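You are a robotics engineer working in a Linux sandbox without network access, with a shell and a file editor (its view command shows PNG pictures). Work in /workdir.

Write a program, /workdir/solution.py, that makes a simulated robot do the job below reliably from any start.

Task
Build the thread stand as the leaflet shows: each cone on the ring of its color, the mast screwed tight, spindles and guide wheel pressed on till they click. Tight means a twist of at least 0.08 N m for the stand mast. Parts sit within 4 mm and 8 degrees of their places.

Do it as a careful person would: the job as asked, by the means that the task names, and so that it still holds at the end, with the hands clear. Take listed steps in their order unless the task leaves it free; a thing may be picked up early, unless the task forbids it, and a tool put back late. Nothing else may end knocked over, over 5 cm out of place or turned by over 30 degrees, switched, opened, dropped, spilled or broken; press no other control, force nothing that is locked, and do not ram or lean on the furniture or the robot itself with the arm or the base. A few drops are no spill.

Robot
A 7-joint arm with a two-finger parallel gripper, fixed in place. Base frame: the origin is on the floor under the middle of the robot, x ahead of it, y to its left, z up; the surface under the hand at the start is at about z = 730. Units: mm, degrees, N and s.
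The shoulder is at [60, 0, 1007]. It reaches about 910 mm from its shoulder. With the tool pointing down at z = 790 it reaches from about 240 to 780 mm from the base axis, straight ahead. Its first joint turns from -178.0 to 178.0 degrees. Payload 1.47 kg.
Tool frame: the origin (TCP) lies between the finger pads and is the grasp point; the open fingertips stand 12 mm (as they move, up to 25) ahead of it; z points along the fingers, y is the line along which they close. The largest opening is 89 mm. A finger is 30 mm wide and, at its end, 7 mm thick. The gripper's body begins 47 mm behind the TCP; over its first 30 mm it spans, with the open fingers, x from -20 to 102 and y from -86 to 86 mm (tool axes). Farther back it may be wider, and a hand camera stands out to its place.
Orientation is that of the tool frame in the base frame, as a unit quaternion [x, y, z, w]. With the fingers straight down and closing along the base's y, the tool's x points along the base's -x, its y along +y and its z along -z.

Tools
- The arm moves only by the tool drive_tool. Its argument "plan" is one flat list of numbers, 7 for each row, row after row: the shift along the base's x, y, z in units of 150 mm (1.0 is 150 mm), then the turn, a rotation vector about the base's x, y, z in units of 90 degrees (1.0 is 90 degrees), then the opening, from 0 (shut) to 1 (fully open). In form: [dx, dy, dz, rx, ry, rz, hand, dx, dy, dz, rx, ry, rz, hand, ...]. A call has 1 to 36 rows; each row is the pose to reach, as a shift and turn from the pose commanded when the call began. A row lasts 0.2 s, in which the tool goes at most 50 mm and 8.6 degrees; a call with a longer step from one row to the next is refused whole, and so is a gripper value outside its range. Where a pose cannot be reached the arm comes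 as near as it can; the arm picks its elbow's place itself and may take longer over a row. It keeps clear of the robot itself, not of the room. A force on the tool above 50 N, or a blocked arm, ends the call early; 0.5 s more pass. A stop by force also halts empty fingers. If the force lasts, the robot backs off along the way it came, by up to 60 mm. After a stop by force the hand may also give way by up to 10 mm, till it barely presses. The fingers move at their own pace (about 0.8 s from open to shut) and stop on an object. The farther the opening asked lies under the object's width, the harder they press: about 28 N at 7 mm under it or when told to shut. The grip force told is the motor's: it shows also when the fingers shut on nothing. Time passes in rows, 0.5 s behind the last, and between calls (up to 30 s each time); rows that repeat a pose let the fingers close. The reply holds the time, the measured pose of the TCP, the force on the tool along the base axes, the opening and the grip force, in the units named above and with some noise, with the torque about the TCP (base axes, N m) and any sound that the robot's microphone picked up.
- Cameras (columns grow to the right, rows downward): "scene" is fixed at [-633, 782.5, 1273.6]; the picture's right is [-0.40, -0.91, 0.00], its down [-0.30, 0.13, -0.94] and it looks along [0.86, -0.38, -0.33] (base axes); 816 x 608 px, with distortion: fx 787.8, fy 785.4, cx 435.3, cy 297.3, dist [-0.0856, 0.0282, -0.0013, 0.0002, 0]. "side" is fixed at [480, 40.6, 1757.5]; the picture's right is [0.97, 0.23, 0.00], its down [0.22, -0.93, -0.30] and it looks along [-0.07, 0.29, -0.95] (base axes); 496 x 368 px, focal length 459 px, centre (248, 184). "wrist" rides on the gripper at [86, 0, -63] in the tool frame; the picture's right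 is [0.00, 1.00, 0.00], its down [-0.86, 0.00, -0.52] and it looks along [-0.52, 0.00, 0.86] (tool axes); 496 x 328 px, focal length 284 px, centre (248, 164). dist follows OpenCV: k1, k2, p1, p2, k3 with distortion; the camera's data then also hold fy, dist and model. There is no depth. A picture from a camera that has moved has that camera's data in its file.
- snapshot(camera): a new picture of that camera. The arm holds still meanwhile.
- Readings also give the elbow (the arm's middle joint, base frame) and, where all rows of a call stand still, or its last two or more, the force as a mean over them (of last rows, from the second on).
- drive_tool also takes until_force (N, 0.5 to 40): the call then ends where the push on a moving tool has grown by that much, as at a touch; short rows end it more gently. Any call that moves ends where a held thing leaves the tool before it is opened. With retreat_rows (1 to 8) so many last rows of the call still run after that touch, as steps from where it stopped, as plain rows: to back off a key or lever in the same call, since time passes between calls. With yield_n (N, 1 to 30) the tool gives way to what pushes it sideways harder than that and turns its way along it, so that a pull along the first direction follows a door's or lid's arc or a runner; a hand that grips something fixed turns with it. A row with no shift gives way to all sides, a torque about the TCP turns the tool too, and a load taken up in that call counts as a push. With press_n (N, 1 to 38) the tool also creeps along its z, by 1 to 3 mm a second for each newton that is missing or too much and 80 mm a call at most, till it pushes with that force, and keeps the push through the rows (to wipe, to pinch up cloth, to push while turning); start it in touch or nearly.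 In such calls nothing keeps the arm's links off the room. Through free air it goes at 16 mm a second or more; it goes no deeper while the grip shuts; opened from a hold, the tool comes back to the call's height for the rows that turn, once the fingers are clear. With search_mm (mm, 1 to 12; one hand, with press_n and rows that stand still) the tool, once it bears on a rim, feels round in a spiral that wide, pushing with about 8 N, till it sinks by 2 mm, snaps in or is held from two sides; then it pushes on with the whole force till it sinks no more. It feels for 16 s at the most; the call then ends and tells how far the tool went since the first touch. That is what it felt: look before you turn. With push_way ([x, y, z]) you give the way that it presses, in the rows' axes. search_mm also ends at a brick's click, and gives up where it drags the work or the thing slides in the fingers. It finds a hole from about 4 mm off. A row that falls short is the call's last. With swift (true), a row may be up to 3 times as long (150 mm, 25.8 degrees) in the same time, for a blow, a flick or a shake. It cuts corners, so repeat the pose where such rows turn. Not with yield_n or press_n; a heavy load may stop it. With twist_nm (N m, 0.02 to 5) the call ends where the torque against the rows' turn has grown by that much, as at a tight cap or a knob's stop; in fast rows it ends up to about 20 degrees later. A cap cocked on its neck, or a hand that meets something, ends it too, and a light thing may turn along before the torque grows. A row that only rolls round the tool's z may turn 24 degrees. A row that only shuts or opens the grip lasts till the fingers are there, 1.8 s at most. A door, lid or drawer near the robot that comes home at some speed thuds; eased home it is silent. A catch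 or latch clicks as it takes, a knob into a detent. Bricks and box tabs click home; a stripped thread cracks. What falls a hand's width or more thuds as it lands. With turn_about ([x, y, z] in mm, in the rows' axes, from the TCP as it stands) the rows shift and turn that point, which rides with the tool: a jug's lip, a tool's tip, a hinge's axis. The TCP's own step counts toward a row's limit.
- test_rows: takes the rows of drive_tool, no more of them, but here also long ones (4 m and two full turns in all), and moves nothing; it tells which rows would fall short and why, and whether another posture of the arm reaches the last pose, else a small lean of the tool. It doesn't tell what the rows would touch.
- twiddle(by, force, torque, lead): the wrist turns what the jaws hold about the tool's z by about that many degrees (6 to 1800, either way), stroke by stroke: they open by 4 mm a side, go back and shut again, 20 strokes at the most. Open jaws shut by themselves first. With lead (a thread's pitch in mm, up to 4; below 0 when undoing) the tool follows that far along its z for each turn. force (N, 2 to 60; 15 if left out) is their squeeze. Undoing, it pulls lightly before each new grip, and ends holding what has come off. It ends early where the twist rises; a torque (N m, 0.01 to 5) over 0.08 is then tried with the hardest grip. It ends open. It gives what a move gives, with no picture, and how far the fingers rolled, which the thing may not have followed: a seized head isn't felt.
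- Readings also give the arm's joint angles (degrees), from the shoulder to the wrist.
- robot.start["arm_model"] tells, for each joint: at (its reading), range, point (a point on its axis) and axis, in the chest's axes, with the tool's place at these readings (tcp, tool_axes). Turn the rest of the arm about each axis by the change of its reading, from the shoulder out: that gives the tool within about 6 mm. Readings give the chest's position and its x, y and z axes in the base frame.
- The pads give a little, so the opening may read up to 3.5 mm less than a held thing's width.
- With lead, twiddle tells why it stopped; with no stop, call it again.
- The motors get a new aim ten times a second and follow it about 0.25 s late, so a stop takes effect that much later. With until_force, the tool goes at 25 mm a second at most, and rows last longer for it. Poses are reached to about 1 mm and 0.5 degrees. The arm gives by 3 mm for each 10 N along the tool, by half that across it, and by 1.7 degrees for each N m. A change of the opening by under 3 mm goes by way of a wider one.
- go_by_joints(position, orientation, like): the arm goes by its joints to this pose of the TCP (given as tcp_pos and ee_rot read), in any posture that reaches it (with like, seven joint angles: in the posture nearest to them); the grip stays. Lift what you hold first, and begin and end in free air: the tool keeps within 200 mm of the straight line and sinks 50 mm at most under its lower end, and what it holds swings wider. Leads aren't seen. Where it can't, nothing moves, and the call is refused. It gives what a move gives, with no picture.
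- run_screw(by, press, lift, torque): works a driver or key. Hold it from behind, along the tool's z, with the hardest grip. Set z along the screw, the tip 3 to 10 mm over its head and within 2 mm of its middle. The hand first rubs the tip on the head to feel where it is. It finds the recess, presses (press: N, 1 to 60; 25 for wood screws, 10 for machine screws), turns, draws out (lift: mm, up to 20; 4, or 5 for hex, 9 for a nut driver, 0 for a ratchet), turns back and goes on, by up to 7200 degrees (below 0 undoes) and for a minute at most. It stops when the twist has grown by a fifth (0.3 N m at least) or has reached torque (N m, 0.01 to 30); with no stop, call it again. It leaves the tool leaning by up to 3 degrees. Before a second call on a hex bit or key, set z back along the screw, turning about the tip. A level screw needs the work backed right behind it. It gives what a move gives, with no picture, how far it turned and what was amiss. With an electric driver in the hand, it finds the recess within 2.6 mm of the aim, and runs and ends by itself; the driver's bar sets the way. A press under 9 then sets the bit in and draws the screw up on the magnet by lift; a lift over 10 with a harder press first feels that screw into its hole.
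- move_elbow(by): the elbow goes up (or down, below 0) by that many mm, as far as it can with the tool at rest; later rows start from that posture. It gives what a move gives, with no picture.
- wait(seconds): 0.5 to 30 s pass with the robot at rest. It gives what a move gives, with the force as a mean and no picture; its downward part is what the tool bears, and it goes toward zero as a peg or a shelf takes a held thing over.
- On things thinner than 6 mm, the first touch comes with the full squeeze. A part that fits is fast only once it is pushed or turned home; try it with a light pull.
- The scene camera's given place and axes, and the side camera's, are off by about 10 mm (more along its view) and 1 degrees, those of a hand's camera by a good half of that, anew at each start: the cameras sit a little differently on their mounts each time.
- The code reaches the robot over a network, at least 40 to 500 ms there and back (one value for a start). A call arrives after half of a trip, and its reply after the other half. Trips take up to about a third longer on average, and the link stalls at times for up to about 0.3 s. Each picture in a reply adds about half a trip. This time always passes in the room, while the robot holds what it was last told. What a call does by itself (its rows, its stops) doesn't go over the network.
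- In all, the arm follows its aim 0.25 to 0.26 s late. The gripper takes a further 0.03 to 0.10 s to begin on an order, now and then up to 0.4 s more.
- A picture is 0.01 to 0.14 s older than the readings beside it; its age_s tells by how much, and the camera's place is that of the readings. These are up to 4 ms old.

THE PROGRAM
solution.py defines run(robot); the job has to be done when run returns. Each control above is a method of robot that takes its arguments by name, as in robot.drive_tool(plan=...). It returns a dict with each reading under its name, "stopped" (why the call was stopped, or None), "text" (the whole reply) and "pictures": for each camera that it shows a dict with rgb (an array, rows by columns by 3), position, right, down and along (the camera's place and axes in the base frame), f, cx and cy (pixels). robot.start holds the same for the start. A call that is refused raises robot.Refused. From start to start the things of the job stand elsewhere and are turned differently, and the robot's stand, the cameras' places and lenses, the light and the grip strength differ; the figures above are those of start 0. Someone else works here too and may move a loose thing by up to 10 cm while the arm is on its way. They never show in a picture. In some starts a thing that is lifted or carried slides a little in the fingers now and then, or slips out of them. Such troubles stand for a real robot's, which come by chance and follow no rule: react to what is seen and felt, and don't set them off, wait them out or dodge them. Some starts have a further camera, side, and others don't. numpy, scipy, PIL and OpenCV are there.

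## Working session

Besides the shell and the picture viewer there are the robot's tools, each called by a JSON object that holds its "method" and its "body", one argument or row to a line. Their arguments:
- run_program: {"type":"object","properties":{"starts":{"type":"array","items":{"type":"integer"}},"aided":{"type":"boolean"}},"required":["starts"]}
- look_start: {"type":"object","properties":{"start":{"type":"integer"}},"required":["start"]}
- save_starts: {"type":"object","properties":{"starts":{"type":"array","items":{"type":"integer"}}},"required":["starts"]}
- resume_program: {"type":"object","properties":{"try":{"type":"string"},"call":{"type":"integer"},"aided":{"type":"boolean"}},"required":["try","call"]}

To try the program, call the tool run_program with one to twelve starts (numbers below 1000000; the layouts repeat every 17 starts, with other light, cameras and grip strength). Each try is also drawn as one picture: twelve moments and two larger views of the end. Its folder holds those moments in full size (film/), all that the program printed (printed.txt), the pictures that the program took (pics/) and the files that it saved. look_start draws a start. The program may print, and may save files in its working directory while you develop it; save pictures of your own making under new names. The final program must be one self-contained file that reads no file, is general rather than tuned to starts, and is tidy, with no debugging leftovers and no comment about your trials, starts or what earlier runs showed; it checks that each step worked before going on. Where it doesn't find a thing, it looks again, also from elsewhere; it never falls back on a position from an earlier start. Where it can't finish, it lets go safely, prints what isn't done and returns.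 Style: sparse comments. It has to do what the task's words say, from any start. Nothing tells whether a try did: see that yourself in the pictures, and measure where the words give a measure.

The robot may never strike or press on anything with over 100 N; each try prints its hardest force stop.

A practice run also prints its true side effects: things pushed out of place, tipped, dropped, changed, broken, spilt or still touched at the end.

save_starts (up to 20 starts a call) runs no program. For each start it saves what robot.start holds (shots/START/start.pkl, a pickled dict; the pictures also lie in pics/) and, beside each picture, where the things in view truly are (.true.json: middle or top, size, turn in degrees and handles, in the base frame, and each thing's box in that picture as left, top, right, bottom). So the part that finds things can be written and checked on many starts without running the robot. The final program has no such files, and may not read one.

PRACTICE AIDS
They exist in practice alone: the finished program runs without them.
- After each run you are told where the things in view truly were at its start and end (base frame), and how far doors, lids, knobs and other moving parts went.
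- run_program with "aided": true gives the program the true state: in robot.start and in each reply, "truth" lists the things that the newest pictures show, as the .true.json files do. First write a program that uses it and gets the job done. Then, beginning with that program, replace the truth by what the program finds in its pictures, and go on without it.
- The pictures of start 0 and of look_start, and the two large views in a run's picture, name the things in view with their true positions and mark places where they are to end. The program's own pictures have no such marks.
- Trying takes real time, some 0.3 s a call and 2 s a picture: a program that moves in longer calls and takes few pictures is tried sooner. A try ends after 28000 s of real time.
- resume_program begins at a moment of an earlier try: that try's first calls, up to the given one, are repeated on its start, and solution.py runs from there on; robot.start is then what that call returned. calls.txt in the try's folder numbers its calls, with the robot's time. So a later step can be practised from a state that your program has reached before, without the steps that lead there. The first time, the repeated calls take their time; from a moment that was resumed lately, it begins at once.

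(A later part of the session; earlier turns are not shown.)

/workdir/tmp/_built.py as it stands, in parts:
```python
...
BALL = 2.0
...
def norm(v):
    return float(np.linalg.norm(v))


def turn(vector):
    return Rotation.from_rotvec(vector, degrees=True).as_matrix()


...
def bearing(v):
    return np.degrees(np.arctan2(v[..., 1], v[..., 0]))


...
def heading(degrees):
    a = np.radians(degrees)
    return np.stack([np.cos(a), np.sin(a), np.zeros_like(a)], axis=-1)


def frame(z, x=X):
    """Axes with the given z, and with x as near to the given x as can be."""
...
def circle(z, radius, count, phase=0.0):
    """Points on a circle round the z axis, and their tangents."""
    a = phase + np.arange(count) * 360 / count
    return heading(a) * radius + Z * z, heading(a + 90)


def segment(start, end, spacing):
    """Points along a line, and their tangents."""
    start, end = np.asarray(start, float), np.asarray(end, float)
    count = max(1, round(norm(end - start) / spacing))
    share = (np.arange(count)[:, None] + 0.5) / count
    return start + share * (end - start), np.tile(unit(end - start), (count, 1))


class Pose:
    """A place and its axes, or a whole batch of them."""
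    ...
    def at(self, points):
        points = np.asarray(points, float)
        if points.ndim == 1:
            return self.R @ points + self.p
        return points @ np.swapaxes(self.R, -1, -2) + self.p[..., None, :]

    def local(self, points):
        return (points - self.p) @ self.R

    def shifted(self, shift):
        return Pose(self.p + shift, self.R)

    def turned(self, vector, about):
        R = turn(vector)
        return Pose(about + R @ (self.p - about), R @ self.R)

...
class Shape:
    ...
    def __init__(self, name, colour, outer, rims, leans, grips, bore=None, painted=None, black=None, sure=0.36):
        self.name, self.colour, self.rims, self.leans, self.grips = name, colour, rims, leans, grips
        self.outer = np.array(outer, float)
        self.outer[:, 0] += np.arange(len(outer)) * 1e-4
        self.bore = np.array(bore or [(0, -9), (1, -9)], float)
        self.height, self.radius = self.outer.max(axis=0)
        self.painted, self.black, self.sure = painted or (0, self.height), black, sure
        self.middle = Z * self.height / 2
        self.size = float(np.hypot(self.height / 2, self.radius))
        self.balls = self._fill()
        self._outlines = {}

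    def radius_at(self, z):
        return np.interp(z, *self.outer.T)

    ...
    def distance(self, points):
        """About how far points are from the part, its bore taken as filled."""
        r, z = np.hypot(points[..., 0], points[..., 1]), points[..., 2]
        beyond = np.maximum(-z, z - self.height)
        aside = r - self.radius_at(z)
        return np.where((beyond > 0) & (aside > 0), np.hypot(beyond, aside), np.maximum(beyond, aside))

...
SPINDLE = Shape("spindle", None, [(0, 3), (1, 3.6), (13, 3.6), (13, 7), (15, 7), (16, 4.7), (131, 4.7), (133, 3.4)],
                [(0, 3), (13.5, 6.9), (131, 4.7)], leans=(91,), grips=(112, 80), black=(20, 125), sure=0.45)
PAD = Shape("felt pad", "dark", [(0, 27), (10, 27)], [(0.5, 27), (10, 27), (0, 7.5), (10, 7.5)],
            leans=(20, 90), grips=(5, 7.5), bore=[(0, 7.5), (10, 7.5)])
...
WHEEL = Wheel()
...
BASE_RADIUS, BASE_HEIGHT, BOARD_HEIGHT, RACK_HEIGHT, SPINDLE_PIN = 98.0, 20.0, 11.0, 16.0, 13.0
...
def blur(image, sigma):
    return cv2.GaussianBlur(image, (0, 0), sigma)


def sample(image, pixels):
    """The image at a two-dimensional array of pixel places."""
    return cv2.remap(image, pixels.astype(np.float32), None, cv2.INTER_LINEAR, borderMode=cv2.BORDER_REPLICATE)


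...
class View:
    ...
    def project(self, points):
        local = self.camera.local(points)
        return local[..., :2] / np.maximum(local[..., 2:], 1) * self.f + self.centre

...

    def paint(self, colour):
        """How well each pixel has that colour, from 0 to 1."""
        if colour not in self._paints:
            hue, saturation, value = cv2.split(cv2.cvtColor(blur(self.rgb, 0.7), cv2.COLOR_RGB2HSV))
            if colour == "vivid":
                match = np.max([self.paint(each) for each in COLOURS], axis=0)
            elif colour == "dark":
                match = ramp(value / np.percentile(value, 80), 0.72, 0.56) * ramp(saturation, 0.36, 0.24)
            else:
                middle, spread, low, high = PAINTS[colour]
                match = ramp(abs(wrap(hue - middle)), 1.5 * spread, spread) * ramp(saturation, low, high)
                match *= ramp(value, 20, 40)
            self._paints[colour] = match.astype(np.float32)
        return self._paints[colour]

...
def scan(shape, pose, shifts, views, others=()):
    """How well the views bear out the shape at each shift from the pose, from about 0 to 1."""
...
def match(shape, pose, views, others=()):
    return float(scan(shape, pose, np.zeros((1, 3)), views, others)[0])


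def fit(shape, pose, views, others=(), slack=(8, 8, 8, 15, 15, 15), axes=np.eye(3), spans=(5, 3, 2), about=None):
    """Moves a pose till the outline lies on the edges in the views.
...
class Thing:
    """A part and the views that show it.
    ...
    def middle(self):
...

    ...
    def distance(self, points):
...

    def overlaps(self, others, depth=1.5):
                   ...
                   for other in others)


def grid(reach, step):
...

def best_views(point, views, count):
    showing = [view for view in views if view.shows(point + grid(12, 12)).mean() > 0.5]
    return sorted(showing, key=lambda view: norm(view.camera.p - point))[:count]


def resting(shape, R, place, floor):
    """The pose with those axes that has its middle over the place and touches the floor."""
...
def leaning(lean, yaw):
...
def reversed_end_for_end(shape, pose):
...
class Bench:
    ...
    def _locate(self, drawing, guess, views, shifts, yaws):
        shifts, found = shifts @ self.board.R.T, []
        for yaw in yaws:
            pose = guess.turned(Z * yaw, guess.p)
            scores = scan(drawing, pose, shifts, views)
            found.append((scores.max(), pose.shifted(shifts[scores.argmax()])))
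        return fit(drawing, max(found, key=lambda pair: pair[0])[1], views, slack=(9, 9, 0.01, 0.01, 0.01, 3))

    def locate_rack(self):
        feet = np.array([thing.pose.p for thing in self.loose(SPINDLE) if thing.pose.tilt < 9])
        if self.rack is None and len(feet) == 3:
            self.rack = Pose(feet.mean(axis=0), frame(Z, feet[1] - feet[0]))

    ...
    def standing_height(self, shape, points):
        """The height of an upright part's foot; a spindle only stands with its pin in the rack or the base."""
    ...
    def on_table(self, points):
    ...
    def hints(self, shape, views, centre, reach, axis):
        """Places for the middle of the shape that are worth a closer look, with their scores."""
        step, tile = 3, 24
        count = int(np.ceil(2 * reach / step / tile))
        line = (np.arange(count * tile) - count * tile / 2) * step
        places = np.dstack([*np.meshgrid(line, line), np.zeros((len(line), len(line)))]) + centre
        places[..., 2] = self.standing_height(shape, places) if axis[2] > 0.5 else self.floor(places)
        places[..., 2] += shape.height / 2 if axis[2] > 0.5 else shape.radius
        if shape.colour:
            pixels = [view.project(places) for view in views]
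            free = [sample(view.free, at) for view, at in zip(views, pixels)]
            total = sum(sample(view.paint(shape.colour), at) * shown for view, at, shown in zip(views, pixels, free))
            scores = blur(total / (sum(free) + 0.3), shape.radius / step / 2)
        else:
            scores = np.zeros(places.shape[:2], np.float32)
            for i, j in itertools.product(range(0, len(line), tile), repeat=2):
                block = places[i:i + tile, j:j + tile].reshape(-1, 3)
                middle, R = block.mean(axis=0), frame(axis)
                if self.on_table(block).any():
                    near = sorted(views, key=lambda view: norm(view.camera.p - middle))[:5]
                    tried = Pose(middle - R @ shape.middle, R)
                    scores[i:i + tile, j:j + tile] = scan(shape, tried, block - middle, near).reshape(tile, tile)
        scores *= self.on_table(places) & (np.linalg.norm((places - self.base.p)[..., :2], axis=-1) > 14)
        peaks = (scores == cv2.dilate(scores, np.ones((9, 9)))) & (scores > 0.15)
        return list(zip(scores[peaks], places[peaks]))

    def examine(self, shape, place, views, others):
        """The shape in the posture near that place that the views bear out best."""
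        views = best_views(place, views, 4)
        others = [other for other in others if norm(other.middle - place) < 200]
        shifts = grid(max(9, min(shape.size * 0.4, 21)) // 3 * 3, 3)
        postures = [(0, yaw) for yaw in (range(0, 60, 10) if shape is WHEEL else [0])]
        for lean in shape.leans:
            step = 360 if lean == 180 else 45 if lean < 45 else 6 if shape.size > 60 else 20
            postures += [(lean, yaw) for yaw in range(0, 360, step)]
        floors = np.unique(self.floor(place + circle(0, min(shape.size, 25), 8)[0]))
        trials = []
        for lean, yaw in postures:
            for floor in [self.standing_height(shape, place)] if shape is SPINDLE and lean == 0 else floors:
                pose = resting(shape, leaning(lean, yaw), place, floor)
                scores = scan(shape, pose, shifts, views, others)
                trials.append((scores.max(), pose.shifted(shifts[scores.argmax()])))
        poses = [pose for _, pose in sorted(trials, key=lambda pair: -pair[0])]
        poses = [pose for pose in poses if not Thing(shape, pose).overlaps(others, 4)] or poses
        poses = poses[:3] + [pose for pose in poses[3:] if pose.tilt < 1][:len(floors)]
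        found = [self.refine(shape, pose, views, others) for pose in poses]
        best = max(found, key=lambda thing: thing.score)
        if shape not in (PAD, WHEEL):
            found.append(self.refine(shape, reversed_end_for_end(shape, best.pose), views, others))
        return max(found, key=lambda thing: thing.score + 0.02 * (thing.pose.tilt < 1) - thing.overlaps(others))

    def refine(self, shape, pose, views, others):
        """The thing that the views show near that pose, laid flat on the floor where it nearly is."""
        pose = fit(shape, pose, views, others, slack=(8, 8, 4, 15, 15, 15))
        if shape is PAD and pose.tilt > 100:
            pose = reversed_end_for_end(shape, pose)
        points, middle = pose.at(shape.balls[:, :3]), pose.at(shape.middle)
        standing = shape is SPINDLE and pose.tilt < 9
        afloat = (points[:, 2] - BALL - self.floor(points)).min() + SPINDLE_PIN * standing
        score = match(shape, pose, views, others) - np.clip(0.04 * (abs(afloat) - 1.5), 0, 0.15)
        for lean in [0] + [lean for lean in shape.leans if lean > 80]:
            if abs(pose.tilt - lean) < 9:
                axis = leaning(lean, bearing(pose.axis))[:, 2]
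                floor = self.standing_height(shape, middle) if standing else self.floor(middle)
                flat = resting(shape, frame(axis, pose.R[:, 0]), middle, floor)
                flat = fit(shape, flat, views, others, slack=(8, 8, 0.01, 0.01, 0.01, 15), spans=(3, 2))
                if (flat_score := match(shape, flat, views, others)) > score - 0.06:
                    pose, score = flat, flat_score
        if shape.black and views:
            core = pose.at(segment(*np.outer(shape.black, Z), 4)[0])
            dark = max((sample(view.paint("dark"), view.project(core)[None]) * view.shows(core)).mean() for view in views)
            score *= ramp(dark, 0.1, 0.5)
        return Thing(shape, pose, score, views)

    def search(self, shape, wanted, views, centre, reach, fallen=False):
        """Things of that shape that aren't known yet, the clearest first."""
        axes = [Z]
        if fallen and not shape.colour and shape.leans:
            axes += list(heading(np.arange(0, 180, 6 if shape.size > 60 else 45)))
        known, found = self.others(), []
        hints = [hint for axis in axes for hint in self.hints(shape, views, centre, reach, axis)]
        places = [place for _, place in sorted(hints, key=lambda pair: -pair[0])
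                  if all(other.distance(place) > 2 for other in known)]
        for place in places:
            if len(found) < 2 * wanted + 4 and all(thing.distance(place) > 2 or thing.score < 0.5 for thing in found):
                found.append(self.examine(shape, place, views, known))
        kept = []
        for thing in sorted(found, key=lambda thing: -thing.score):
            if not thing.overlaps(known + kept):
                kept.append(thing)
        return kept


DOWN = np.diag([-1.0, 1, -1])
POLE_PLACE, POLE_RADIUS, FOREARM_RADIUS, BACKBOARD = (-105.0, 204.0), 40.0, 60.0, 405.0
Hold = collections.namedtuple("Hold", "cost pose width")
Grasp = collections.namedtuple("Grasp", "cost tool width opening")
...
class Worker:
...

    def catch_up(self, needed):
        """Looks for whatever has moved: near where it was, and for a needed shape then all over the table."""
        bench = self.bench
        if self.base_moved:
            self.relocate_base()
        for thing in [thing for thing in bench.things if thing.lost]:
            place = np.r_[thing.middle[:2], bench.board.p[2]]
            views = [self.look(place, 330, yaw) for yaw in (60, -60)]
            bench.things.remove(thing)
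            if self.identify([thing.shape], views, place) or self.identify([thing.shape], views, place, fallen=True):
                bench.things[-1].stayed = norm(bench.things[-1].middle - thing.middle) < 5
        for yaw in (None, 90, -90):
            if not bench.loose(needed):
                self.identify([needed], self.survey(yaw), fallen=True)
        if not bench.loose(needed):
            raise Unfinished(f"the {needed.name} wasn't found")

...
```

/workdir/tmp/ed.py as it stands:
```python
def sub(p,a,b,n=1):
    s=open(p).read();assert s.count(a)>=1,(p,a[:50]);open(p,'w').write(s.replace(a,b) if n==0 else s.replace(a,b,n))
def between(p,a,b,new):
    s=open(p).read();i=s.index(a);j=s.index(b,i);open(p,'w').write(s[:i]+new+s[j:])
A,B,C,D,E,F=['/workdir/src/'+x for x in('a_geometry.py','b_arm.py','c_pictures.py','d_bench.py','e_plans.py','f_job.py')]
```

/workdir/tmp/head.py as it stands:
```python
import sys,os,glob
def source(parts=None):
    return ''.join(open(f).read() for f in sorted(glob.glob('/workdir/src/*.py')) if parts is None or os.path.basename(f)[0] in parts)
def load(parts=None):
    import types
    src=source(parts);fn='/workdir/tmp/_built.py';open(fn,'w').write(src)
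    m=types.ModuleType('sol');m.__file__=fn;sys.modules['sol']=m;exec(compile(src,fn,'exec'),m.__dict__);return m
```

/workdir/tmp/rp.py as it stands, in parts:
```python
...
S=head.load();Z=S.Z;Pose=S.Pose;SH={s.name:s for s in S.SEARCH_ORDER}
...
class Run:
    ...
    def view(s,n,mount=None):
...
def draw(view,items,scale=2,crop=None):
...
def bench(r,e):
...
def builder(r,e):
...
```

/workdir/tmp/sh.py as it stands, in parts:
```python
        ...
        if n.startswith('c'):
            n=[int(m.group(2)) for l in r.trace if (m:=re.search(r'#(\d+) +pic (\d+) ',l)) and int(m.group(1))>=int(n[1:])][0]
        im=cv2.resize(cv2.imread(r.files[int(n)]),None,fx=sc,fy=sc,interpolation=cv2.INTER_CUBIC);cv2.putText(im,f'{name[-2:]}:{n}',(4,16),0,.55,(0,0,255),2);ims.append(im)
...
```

View /workdir/tmp/o.jpg

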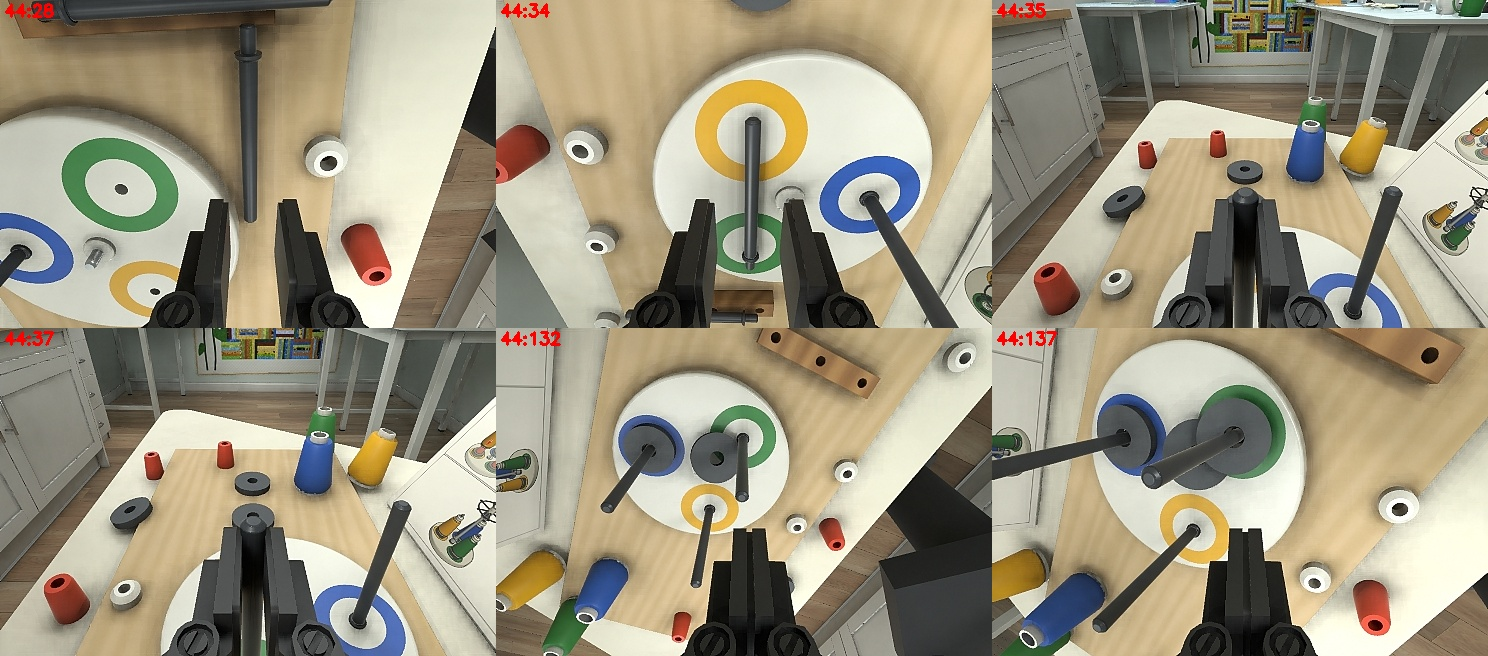

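```bash
cd /workdir && grep -l "slipped" runs/0*/printed.txt; for f in runs/013_start25 ; do grep -B7 "set_opening<check_grip" $f/trace.txt | cut -c1-250; done; grep -c . runs/01*/printed.txt | head -30; python3 - <<'E'
import re,glob
for f in sorted(glob.glob('/workdir/runs/01[2-8]*/trace.txt')):
    h=None
    for l in open(f):
        if '==== install' in l: name=l.split('install')[1].strip()
        m=re.search(r'(held    |measured) \[(\S+) (\S+) (\S+)\] lean (\S+)',l)
        if m:
            v=[float(x) for x in m.groups()[1:]]
            if m.group(1)!='measured': h=v
            elif max(abs(v[0]-h[0]),abs(v[2]-h[2]))>3.5 or abs(v[3]-h[3])>4: print(f.split('/')[-2],name,h,v)
E
```

```text
runs/011_start4/printed.txt
runs/013_start25/printed.txt
runs/017_start34/printed.txt
runs/017_start40/printed.txt
runs/018_start40/printed.txt
runs/018_start43/printed.txt
runs/018_start44/printed.txt
runs/018_start45/printed.txt
 573.9 #322    drive 1  follow<align<pick<fetch [488.4, 123.5, 767.2] F [-0.4, 0.5, 0.2] gap 44.3 J3 -19 J7 -37  
 574.8 #323    drive 1  follow<align<pick<fetch [488.4, 123.4, 767.1] F [-1.1, 0.1, 0.0] gap 44.3 J3 -19 J7 -37  
 575.6 #324    drive 1  follow<align<pick<fetch [489.6, 123.3, 768.4] F [-0.3, -0.2, -0.5] gap 44.3 J3 -19 J7 -37  
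 577.2 #325    drive 2  set_opening<pick<fetch<install [489.6, 123.4, 768.3] F [-0.1, -0.5, 0.7] gap 26.8 J3 -19 J7 -37  
 578.7 #326    drive 4  follow<move<rise<pick [488.9, 122.8, 798.7] F [0.6, -0.5, 0.1] gap 26.8 J3 -21 J7 -34  
 578.7 #326 picked retainer cost 1.9 width 26.6 gap 26.8 tool tilt 0 [-0.7 -0.0 27.3] lean 0.0
 582.2 #328    drive 14  follow<travel<deliver<install [470.7, 396.5, 934.3] F [-2.2, 3.2, -1.0] gap 0.1 J3 -10 J7 -4 stopped in row 13: the held thing left the tool; the commanded pose is now the measured one ['heard: thud']
 583.7 #329    drive 2  set_opening<check_grip<travel<deliver [473.4, 392.5, 934.6] F [-0.1, -0.1, -0.4] gap 44.6 J3 -11 J7 -4  
runs/010_start0/printed.txt:1
runs/010_start1/printed.txt:4
runs/010_start10/printed.txt:3
runs/010_start11/printed.txt:1
runs/010_start12/printed.txt:4
runs/010_start13/printed.txt:2
runs/010_start14/printed.txt:1
runs/010_start2/printed.txt:4
runs/010_start4/printed.txt:3
runs/010_start6/printed.txt:3
runs/010_start7/printed.txt:3
runs/010_start9/printed.txt:3
runs/011_start0/printed.txt:2
runs/011_start1/printed.txt:2
runs/011_start4/printed.txt:3
runs/011_start5/printed.txt:12
runs/012_start1/printed.txt:0
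runs/012_start13/printed.txt:13
runs/012_start3/printed.txt:2
runs/012_start5/printed.txt:13
runs/013_start20/printed.txt:0
runs/013_start22/printed.txt:0
runs/013_start25/printed.txt:1
runs/013_start30/printed.txt:0
runs/014_start22/printed.txt:12
runs/015_start22/printed.txt:0
runs/017_start34/printed.txt:2
runs/017_start35/printed.txt:1
runs/017_start36/printed.txt:1
runs/017_start38/printed.txt:0
012_start1 14 retainer [13.3, 1.1, 24.8, -30.2] [11.6, 1.0, 30.4, -29.1]
012_start1 14 retainer [6.8, 1.0, 21.8, -29.1] [13.4, 1.0, 28.5, -29.6]
012_start13 2 spindle [-1.3, -0.0, 123.9, 0.2] [-3.7, -0.5, 128.0, -4.1]
012_start13 8 cone holder [-3.3, -0.6, 33.2, 2.5] [-4.0, -0.6, 40.1, 2.5]
012_start13 8 cone holder [-3.9, -0.6, 37.6, 2.5] [-5.5, -0.6, 39.9, 8.2]
012_start3 2 spindle [1.0, 0.0, 122.6, -0.2] [-4.0, 1.1, 128.1, 5.1]
012_start3 6 cone holder [-0.1, 0.9, 30.4, -0.7] [-0.8, 1.0, 38.9, 0.4]
012_start3 7 cone holder [-1.7, 1.0, 35.6, -0.5] [-3.2, 1.0, 39.8, -0.1]
012_start3 7 cone holder [-2.0, 1.0, 28.7, 2.9] [-2.7, 0.9, 38.8, 2.5]
012_start3 7 cone holder [-2.6, 0.9, 36.1, 2.5] [-4.1, 1.0, 38.7, 7.4]
012_start3 8 cone holder [-1.1, 1.0, 32.8, -0.6] [-1.0, 1.0, 40.2, -0.6]
012_start3 8 cone holder [-1.0, 1.0, 36.9, -0.6] [-2.0, 1.1, 41.1, -1.1]
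012_start3 8 cone holder [-2.1, 1.1, 37.0, -1.1] [-2.6, 1.0, 40.5, 3.5]
013_start20 9 blue cone [49.8, 0.0, 49.6, -60.1] [49.9, 0.2, 55.0, -57.3]
013_start22 9 blue cone [5.8, 0.0, 34.6, -44.9] [6.1, 0.0, 35.2, -50.7]
013_start25 11 gold cone [0.4, 0.0, 67.0, -0.2] [-0.2, 0.5, 74.6, 0.4]
018_start40 1 spindle [-102.4, 0.0, 21.8, 90.2] [-102.3, -0.1, 25.5, 88.1]
018_start44 1 spindle [-112.5, -0.0, 21.6, 90.0] [-112.0, 0.1, 31.3, 85.8]
018_start44 1 spindle [-112.5, 0.2, 29.4, 86.5] [-111.4, 1.0, 39.3, 82.3]
018_start44 1 spindle [-113.2, 0.2, 29.0, 87.1] [-112.1, 1.2, 39.0, 82.8]
018_start44 1 spindle [-114.0, 0.4, 29.0, 87.5] [-112.8, 1.3, 39.8, 82.8]
018_start44 1 spindle [-114.8, 0.5, 27.8, 88.5] [-113.8, 1.0, 38.3, 83.9]
018_start44 1 spindle [-115.6, 0.3, 26.2, 89.7] [-114.6, 0.3, 37.8, 84.6]
018_start44 1 spindle [-116.0, 0.3, 28.0, 89.3] [-114.6, 0.7, 40.3, 83.9]
018_start44 1 spindle [-115.2, 0.7, 37.9, 85.0] [-115.9, 0.5, 34.1, 86.8]
018_start44 1 spindle [-116.7, 0.2, 26.8, 90.3] [-116.0, 0.1, 32.6, 87.5]
018_start44 1 spindle [-116.6, 0.3, 26.8, 90.2] [-116.1, 0.3, 31.3, 88.0]
018_start44 4 felt pad [4.9, -0.0, 24.5, -45.0] [1.7, -0.1, 26.6, -25.9]
018_start44 4 felt pad [-15.0, -0.0, 22.5, 60.1] [-13.7, -0.5, 24.8, 53.4]
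018_start44 4 felt pad [-3.7, 0.0, 25.9, 30.0] [-0.0, 0.3, 23.8, 11.0]
018_start44 4 felt pad [4.7, 0.0, 24.4, -44.8] [1.8, -0.4, 25.0, -27.1]
018_start44 4 felt pad [-14.7, 0.0, 22.1, 59.8] [-12.4, -0.0, 23.1, 54.4]
018_start44 4 felt pad [-14.6, -0.0, 23.1, 60.0] [-12.7, -0.1, 24.0, 48.9]
018_start45 1 spindle [0.8, 0.0, 123.3, -0.1] [4.2, -0.3, 129.1, -0.3]
018_start45 1 spindle [4.4, -0.3, 142.8, -0.3] [-3.2, -0.1, 144.4, 3.9]
```

```bash
cd /workdir/tmp && cp -r ../src ../tmp/src_018 && python3 - <<'E'
from ed import *
sub(A,'''def segment(start, end, spacing):''','''def sphere(step):
    """Directions about so many degrees apart."""
    count = int(41253 / step ** 2)
    z = 1 - (2 * np.arange(count) + 1) / count
    return heading(np.arange(count) * 137.508) * np.sqrt(1 - z * z)[:, None] + np.outer(z, Z)


def segment(start, end, spacing):''')
sub(A,'''        self.painted, self.black, self.sure = painted or (0, self.height), black, sure
''','''        self.painted, self.black, self.sure = painted or (0, self.height), black, sure
        self.mark, self.marked = ("dark", black) if black else (colour, self.painted)
''')
sub(C,'''    def paint(self, colour):''','''    def free_of(self, things):
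        """1 where the picture shows neither the hand nor any of those things."""
        mask = self.free.copy()
        for thing in things:
            if self.camera.local(thing.points)[:, 2].min() > 30:
                cv2.fillConvexPoly(mask, cv2.convexHull(self.project(thing.points).astype(np.int32)), 0)
        return cv2.erode(mask, np.ones((7, 7)))

    def paint(self, colour):''')
between(D,'''    def examine(self''','''    def refine(''','''    def blots(self, shape, views, centre, reach):
        """Places at any height that have the shape's paint or black in all views, with their scores."""
        step, (low, high) = 3, shape.marked
        line = np.arange(-reach, reach + 1, step)
        places = np.dstack([*np.meshgrid(line, line), np.zeros((len(line), len(line)))]) + centre
        floor, width = self.floor(places), 2 * shape.radius_at((low + high) / 2)
        alike = [other for other in self.others() if other.shape.mark == shape.mark]
        masks = [view.free_of(alike) for view in views]
        patch = np.ones([int(width / step) + 5] * 2)
        heights, layers = self.board.p[2] + np.arange(-6, 115, 6), []
        for places[..., 2] in heights:
            pixels = [view.project(places) for view in views]
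            free = [sample(mask, at) for mask, at in zip(masks, pixels)]
            total = sum(sample(view.paint(shape.mark), at) * shown for view, at, shown in zip(views, pixels, free))
            narrow = cv2.morphologyEx(total / (sum(free) + 0.7), cv2.MORPH_TOPHAT, patch) * (places[..., 2] > floor)
            layers.append(blur(narrow, width / step / 4) * np.sqrt(blur(narrow, max(high - low, width) / step / 4)))
        places[..., 2] = heights[np.argmax(layers, axis=0)]
        return peaks(np.max(layers, axis=0) * self.on_table(places), places, 0.06)

    def tumbled(self, shape, place, views, others):
        """The likeliest poses, of any tilt, that have the shape's paint or black at the place."""
        views, (low, high) = best_views(place, views, 3), shape.marked
        others = [other for other in others if norm(other.middle - place) < 200]
        shifts = np.vstack([grid(3 if shape.black else 9, 3) + Z * lift for lift in range(-12, 13, 4)])
        poses = [Pose(place - axis * (low + high) / 2, frame(axis)) for axis in sphere(np.clip(330 / shape.size, 4, 14))]
        poses = [pose for pose in poses if self.afloat(Thing(shape, pose), ()) > -20]
        poses = ranked(shape, [(pose, shifts) for pose in poses], views, others)[:5]
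        poses += [reversed_end_for_end(shape, pose) for pose in poses]
        poses = [pose @ Pose(R=turn(Z * spin)) for pose in poses for spin in (range(0, 60, 10) if shape is WHEEL else [0])]
        slides = np.arange(-0.4, 0.4, 0.015) * (high - low)
        return ranked(shape, [(pose, np.outer(slides, pose.axis)) for pose in poses], views, others)[:3]

    def examine(self, shape, place, views, others, guesses=()):
        """The shape in the posture near that place, or near one of the guesses, that the views bear out best."""
        views = best_views(place, views, 4)
        others = [other for other in others if norm(other.middle - place) < 200]
        shifts = grid(max(9, min(shape.size * 0.4, 21)) // 3 * 3, 3)
        postures = [(0, yaw) for yaw in (range(0, 60, 10) if shape is WHEEL else [0])]
        for lean in shape.leans:
            step = 360 if lean == 180 else 45 if lean < 45 else 6 if shape.size > 60 else 20
            postures += [(lean, yaw) for yaw in range(0, 360, step)]
        floors = np.unique(self.floor(place + circle(0, min(shape.size, 25), 8)[0]))
        trials = [(resting(shape, leaning(lean, yaw), place, floor), shifts) for lean, yaw in postures
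                  for floor in ([self.standing_height(shape, place)] if shape is SPINDLE and lean == 0 else floors)]
        poses = ranked(shape, trials, views, others)
        poses = [pose for pose in poses if not Thing(shape, pose).overlaps(others, 4)] or poses
        poses = [*poses[:3], *[pose for pose in poses[3:] if pose.tilt < 1][:len(floors)], *guesses]
        found = [self.refine(shape, pose, views, others) for pose in poses]
        best = max(found, key=lambda thing: thing.score)
        if shape not in (PAD, WHEEL):
            found.append(self.refine(shape, reversed_end_for_end(shape, best.pose), views, others))
        return max(found, key=lambda thing: thing.score + 0.02 * (thing.pose.tilt < 1) - thing.overlaps(others))

    def afloat(self, thing, others):
        """How far a thing is from resting on the floor or on another; below 0 if it is sunk in the floor."""
        points = thing.points
        gap = (points[:, 2] - BALL - self.floor(points)).min()
        gap += SPINDLE_PIN * (thing.shape is SPINDLE and thing.pose.tilt < 9)
        return min([gap] + [max(other.distance(points).min() - BALL, 2) for other in others])

''')
between(D,'''        points, middle = pose.at(shape.balls[:, :3]), pose.at(shape.middle)''','''        for lean in [0] + [lean for lean in shape.leans if lean > 80]:''','''        middle, standing = pose.at(shape.middle), shape is SPINDLE and pose.tilt < 9
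        afloat = self.afloat(Thing(shape, pose), others)
        score = match(shape, pose, views, others) - np.clip(0.04 * (abs(afloat) - 1.5), 0, 0.15)
''')
between(D,'''        axes = [Z]
        if fallen''','''        kept = []''','''        known, found = self.others(), []
        if fallen and shape.mark:
            hints = self.blots(shape, views, centre, reach)
        else:
            axes = [Z, *heading(np.arange(0, 180, 45))] if fallen and shape.leans else [Z]
            hints = [hint for axis in axes for hint in self.hints(shape, views, centre, reach, axis)]
        places = [place for _, place in sorted(hints, key=lambda pair: -pair[0])
                  if all(other.distance(place) > 2 for other in known)]
        for place in places:
            clear = [thing for thing in found if thing.score > 0.5 and not thing.overlaps(known)]
            if len(found) == 2 * wanted + 4 or (fallen and len(clear) == wanted):
                break
            if all(thing.distance(place) > 2 or thing.score < 0.5 for thing in found):
                guesses = self.tumbled(shape, place, views, known) if fallen else []
                place = guesses[0].at(shape.middle) if guesses and shape.black else place
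                found.append(self.examine(shape, place, views, known, guesses))
''')
sub(D,'''        scores *= self.on_table(places) & (np.linalg.norm((places - self.base.p)[..., :2], axis=-1) > 14)
        peaks = (scores == cv2.dilate(scores, np.ones((9, 9)))) & (scores > 0.15)
        return list(zip(scores[peaks], places[peaks]))
''','''        scores *= self.on_table(places) & (np.linalg.norm((places - self.base.p)[..., :2], axis=-1) > 14)
        return peaks(scores, places, 0.15)
''')
sub(D,'''def best_views(''','''def peaks(scores, places, least):
    found = (scores == cv2.dilate(scores, np.ones((9, 9)))) & (scores > least)
    return list(zip(scores[found], places[found]))


def ranked(shape, trials, views, others):
    """Each pose at the best of its shifts, the one that the views bear out best first."""
    found = []
    for pose, shifts in trials:
        scores = scan(shape, pose, shifts, views, others)
        found.append((scores.max(), pose.shifted(shifts[scores.argmax()])))
    return [pose for _, pose in sorted(found, key=lambda pair: -pair[0])]


def best_views(''')
between(D,'''        shifts, found = shifts @ self.board.R.T, []''','''    def locate_rack''','''        trials = [(guess.turned(Z * yaw, guess.p), shifts @ self.board.R.T) for yaw in yaws]
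        return fit(drawing, ranked(drawing, trials, views, ())[0], views, slack=(9, 9, 0.01, 0.01, 0.01, 3))

''')
E
cat > t27.py <<'E'
# replay near searches of lost things
from rp import *
import time
ims=[]
for name in sys.argv[1:]:
    name,*only=name.split(':')
    r=Run(name);E=r.ev['list'];pics=[(int(m.group(1)),int(m.group(2)),l) for l in r.trace if (m:=re.search(r'#(\d+) +pic (\d+) ',l))]
    for k,e in enumerate(E):
        if e['kind']=='catch_up' and any(t['lost'] for t in e['things']) and (not only or str(e['call']) in only[0].split(',')):
            b=builder(r,e);bench=b.bench
            t=[t for t in bench.things if t.lost][0];bench.things.remove(t)
            ns=[]
            for c,n,l in pics:
                if n>e['pic']:
                    if 'look<' in l and 'survey' not in l and len(ns)<3 and 'fetch' not in l.split('look<')[1][:5]: ns.append(n)
                    else: break
            if not ns: continue
            V=[r.view(n) for n in ns];place=np.r_[t.middle[:2],bench.board.p[2]]
            old=bench.examine
            def ex(shape,place,views,others,g=()):
                th=old(shape,place,views,others,g)
                if '-v' in os.environ.get('V',''): print('      examine',place,'->',th.middle,'%.0f@%.0f'%(th.pose.tilt,S.bearing(th.pose.axis)),'%.2f'%th.score,th.overlaps(others))
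                return th
            bench.examine=ex
            t0=time.process_time();F=bench.search(t.shape,1,V,place,200,True)
            print(name,e['call'],t.shape.name,ns,[(th.middle,'%.0f@%.0f %.2f'%(th.pose.tilt,S.bearing(th.pose.axis),th.score)) for th in F[:2]],'%.0fs'%(time.process_time()-t0),flush=True)
            if F:
                im=draw(V[0],[(t.shape,F[0].pose,(0,255,0))],2,(F[0].middle,80));cv2.putText(im,f'{name[-2:]}:{e["call"]} {F[0].score:.2f}',(4,16),0,.55,(0,0,255),2);ims.append(im)
while len(ims)%5: ims.append(ims[0]*0)
cv2.imwrite('o.jpg',np.vstack([np.hstack(ims[i:i+5]) for i in range(0,len(ims),5)]))
E
export OMP_NUM_THREADS=1 OPENBLAS_NUM_THREADS=1; V=-v python3 t27.py 017_start40 018_start40:70,107 018_start43:60,104 018_start44 2>&1 | cut -c1-200
```

```text
/workdir/tmp/_built.py:916: RuntimeWarning: invalid value encountered in sqrt
  layers.append(blur(narrow, width / step / 4) * np.sqrt(blur(narrow, max(high - low, width) / step / 4)))
      examine [349.8 405.8 765.2] -> [350.8 405.8 767.9] 87@102 0.56 False
017_start40 84 spindle [23, 24] [(array([350.8, 405.8, 767.9]), '87@102 0.56')] 3s
      examine [353.  381.8 779.4] -> [344.8 403.4 767.1] 91@111 0.53 False
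017_start40 108 spindle [28, 29] [(array([344.8, 403.4, 767.1]), '91@111 0.53')] 5s
      examine [401.  576.4 757. ] -> [401.2 576.6 758.2] 111@71 0.63 False
018_start40 70 spindle [20, 21] [(array([401.2, 576.6, 758.2]), '111@71 0.63')] 2s
      examine [430.7 361.8 763.2] -> [430.3 362.2 763.1] 91@47 0.60 False
018_start40 107 spindle [26, 27] [(array([430.3, 362.2, 763.1]), '91@47 0.60')] 3s
      examine [344.7 122.8 866.4] -> [347.9 122.2 866.2] 45@62 0.29 False
      examine [546.4 357.1 750.8] -> [546.3 367.6 747.1] 91@67 0.12 True
      examine [360.6 109.9 851.3] -> [362.9  88.6 736.1] 91@136 0.28 False
      examine [425.1 423.6 757.1] -> [428.  429.3 754. ] 97@75 0.32 False
      examine [566.2 353.2 762.7] -> [550.3 352.1 794.8] 44@-168 0.02 False
      examine [415.7 363.4 828.4] -> [430.1 359.1 810.5] 0@104 0.65 True
018_start43 60 spindle [17, 18] [(array([428. , 429.3, 754. ]), '97@75 0.32'), (array([347.9, 122.2, 866.2]), '45@62 0.29')] 21s
      examine [318.7 352.7 753.3] -> [318.3 351.2 758.4] 101@-147 0.61 False
018_start43 104 spindle [26, 27] [(array([318.3, 351.2, 758.4]), '101@-147 0.61')] 3s
      examine [450.9 276.1 755.3] -> [451.4 276.1 754.5] 96@133 0.59 False
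018_start44 61 spindle [17, 18] [(array([451.4, 276.1, 754.5]), '96@133 0.59')] 2s
      examine [526.  241.  768.4] -> [515.4 232.9 763.1] 91@46 0.43 False
      examine [521.2 235.5 769.6] -> [521.7 236.  771.7] 77@42 0.44 False
      examine [666.8 225.1 752.1] -> [648.  210.  810.5] 0@-127 -0.00 False
      examine [697.8 446.6 787.7] -> [698.8 458.1 783.1] 36@-86 0.31 False
      examine [694.7 426.8 811. ] -> [695.5 427.1 810.9] 138@91 0.23 False
      examine [692.4 484.6 804.8] -> [674.3 464.2 736.1] 91@-47 0.19 False
018_start44 104 spindle [23, 24] [(array([521.7, 236. , 771.7]), '77@42 0.44'), (array([698.8, 458.1, 783.1]), '36@-86 0.31')] 17s
      examine [526.1 237.7 760.1] -> [523.9 238.7 763.1] 91@-136 0.55 False
018_start44 126 spindle [26, 27] [(array([523.9, 238.7, 763.1]), '91@-136 0.55')] 3s
      examine [459.1 386.1 769.1] -> [458.8 385.6 767.1] 91@135 0.63 False
018_start44 152 spindle [32, 33] [(array([458.8, 385.6, 767.1]), '91@135 0.63')] 2s
      examine [485.2 349.  790.7] -> [483.  340.7 767.1] 91@-64 0.51 False
018_start44 697 spindle [116, 117] [(array([483. , 340.7, 767.1]), '91@-64 0.51')] 3s
      examine [407.5 544.8 747. ] -> [407.6 543.9 746. ] 0@123 0.70 False
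018_start44 743 felt pad [122, 123] [(array([407.6, 543.9, 746. ]), '0@123 0.70')] 2s
      examine [487.4 384.2 765. ] -> [487.6 383.1 774.8] 20@-66 0.69 False
018_start44 791 felt pad [131, 132] [(array([487.6, 383.1, 774.8]), '20@-66 0.69')] 1s
      examine [488.6 396.1 765. ] -> [490.9 385.8 776.2] 4@47 0.41 False
      examine [287.6 189.1 735. ] -> [289.9 189.2 742.7] 17@-145 0.08 False
      examine [317.6 330.1 855. ] -> [322.2 339.  839.5] 48@-139 0.20 False
      examine [440.6 216.1 849. ] -> [448.8 205.3 837.1] 48@-135 0.23 False
      examine [287.6 261.1 783. ] -> [295.  271.4 768.3] 47@-135 0.33 False
      examine [428.6 183.1 813. ] -> [435.1 170.2 798.2] 47@-133 0.33 False
018_start44 1020 felt pad [175, 176] [(array([490.9, 385.8, 776.2]), '4@47 0.41'), (array([435.1, 170.2, 798.2]), '47@-133 0.33')] 10s
```

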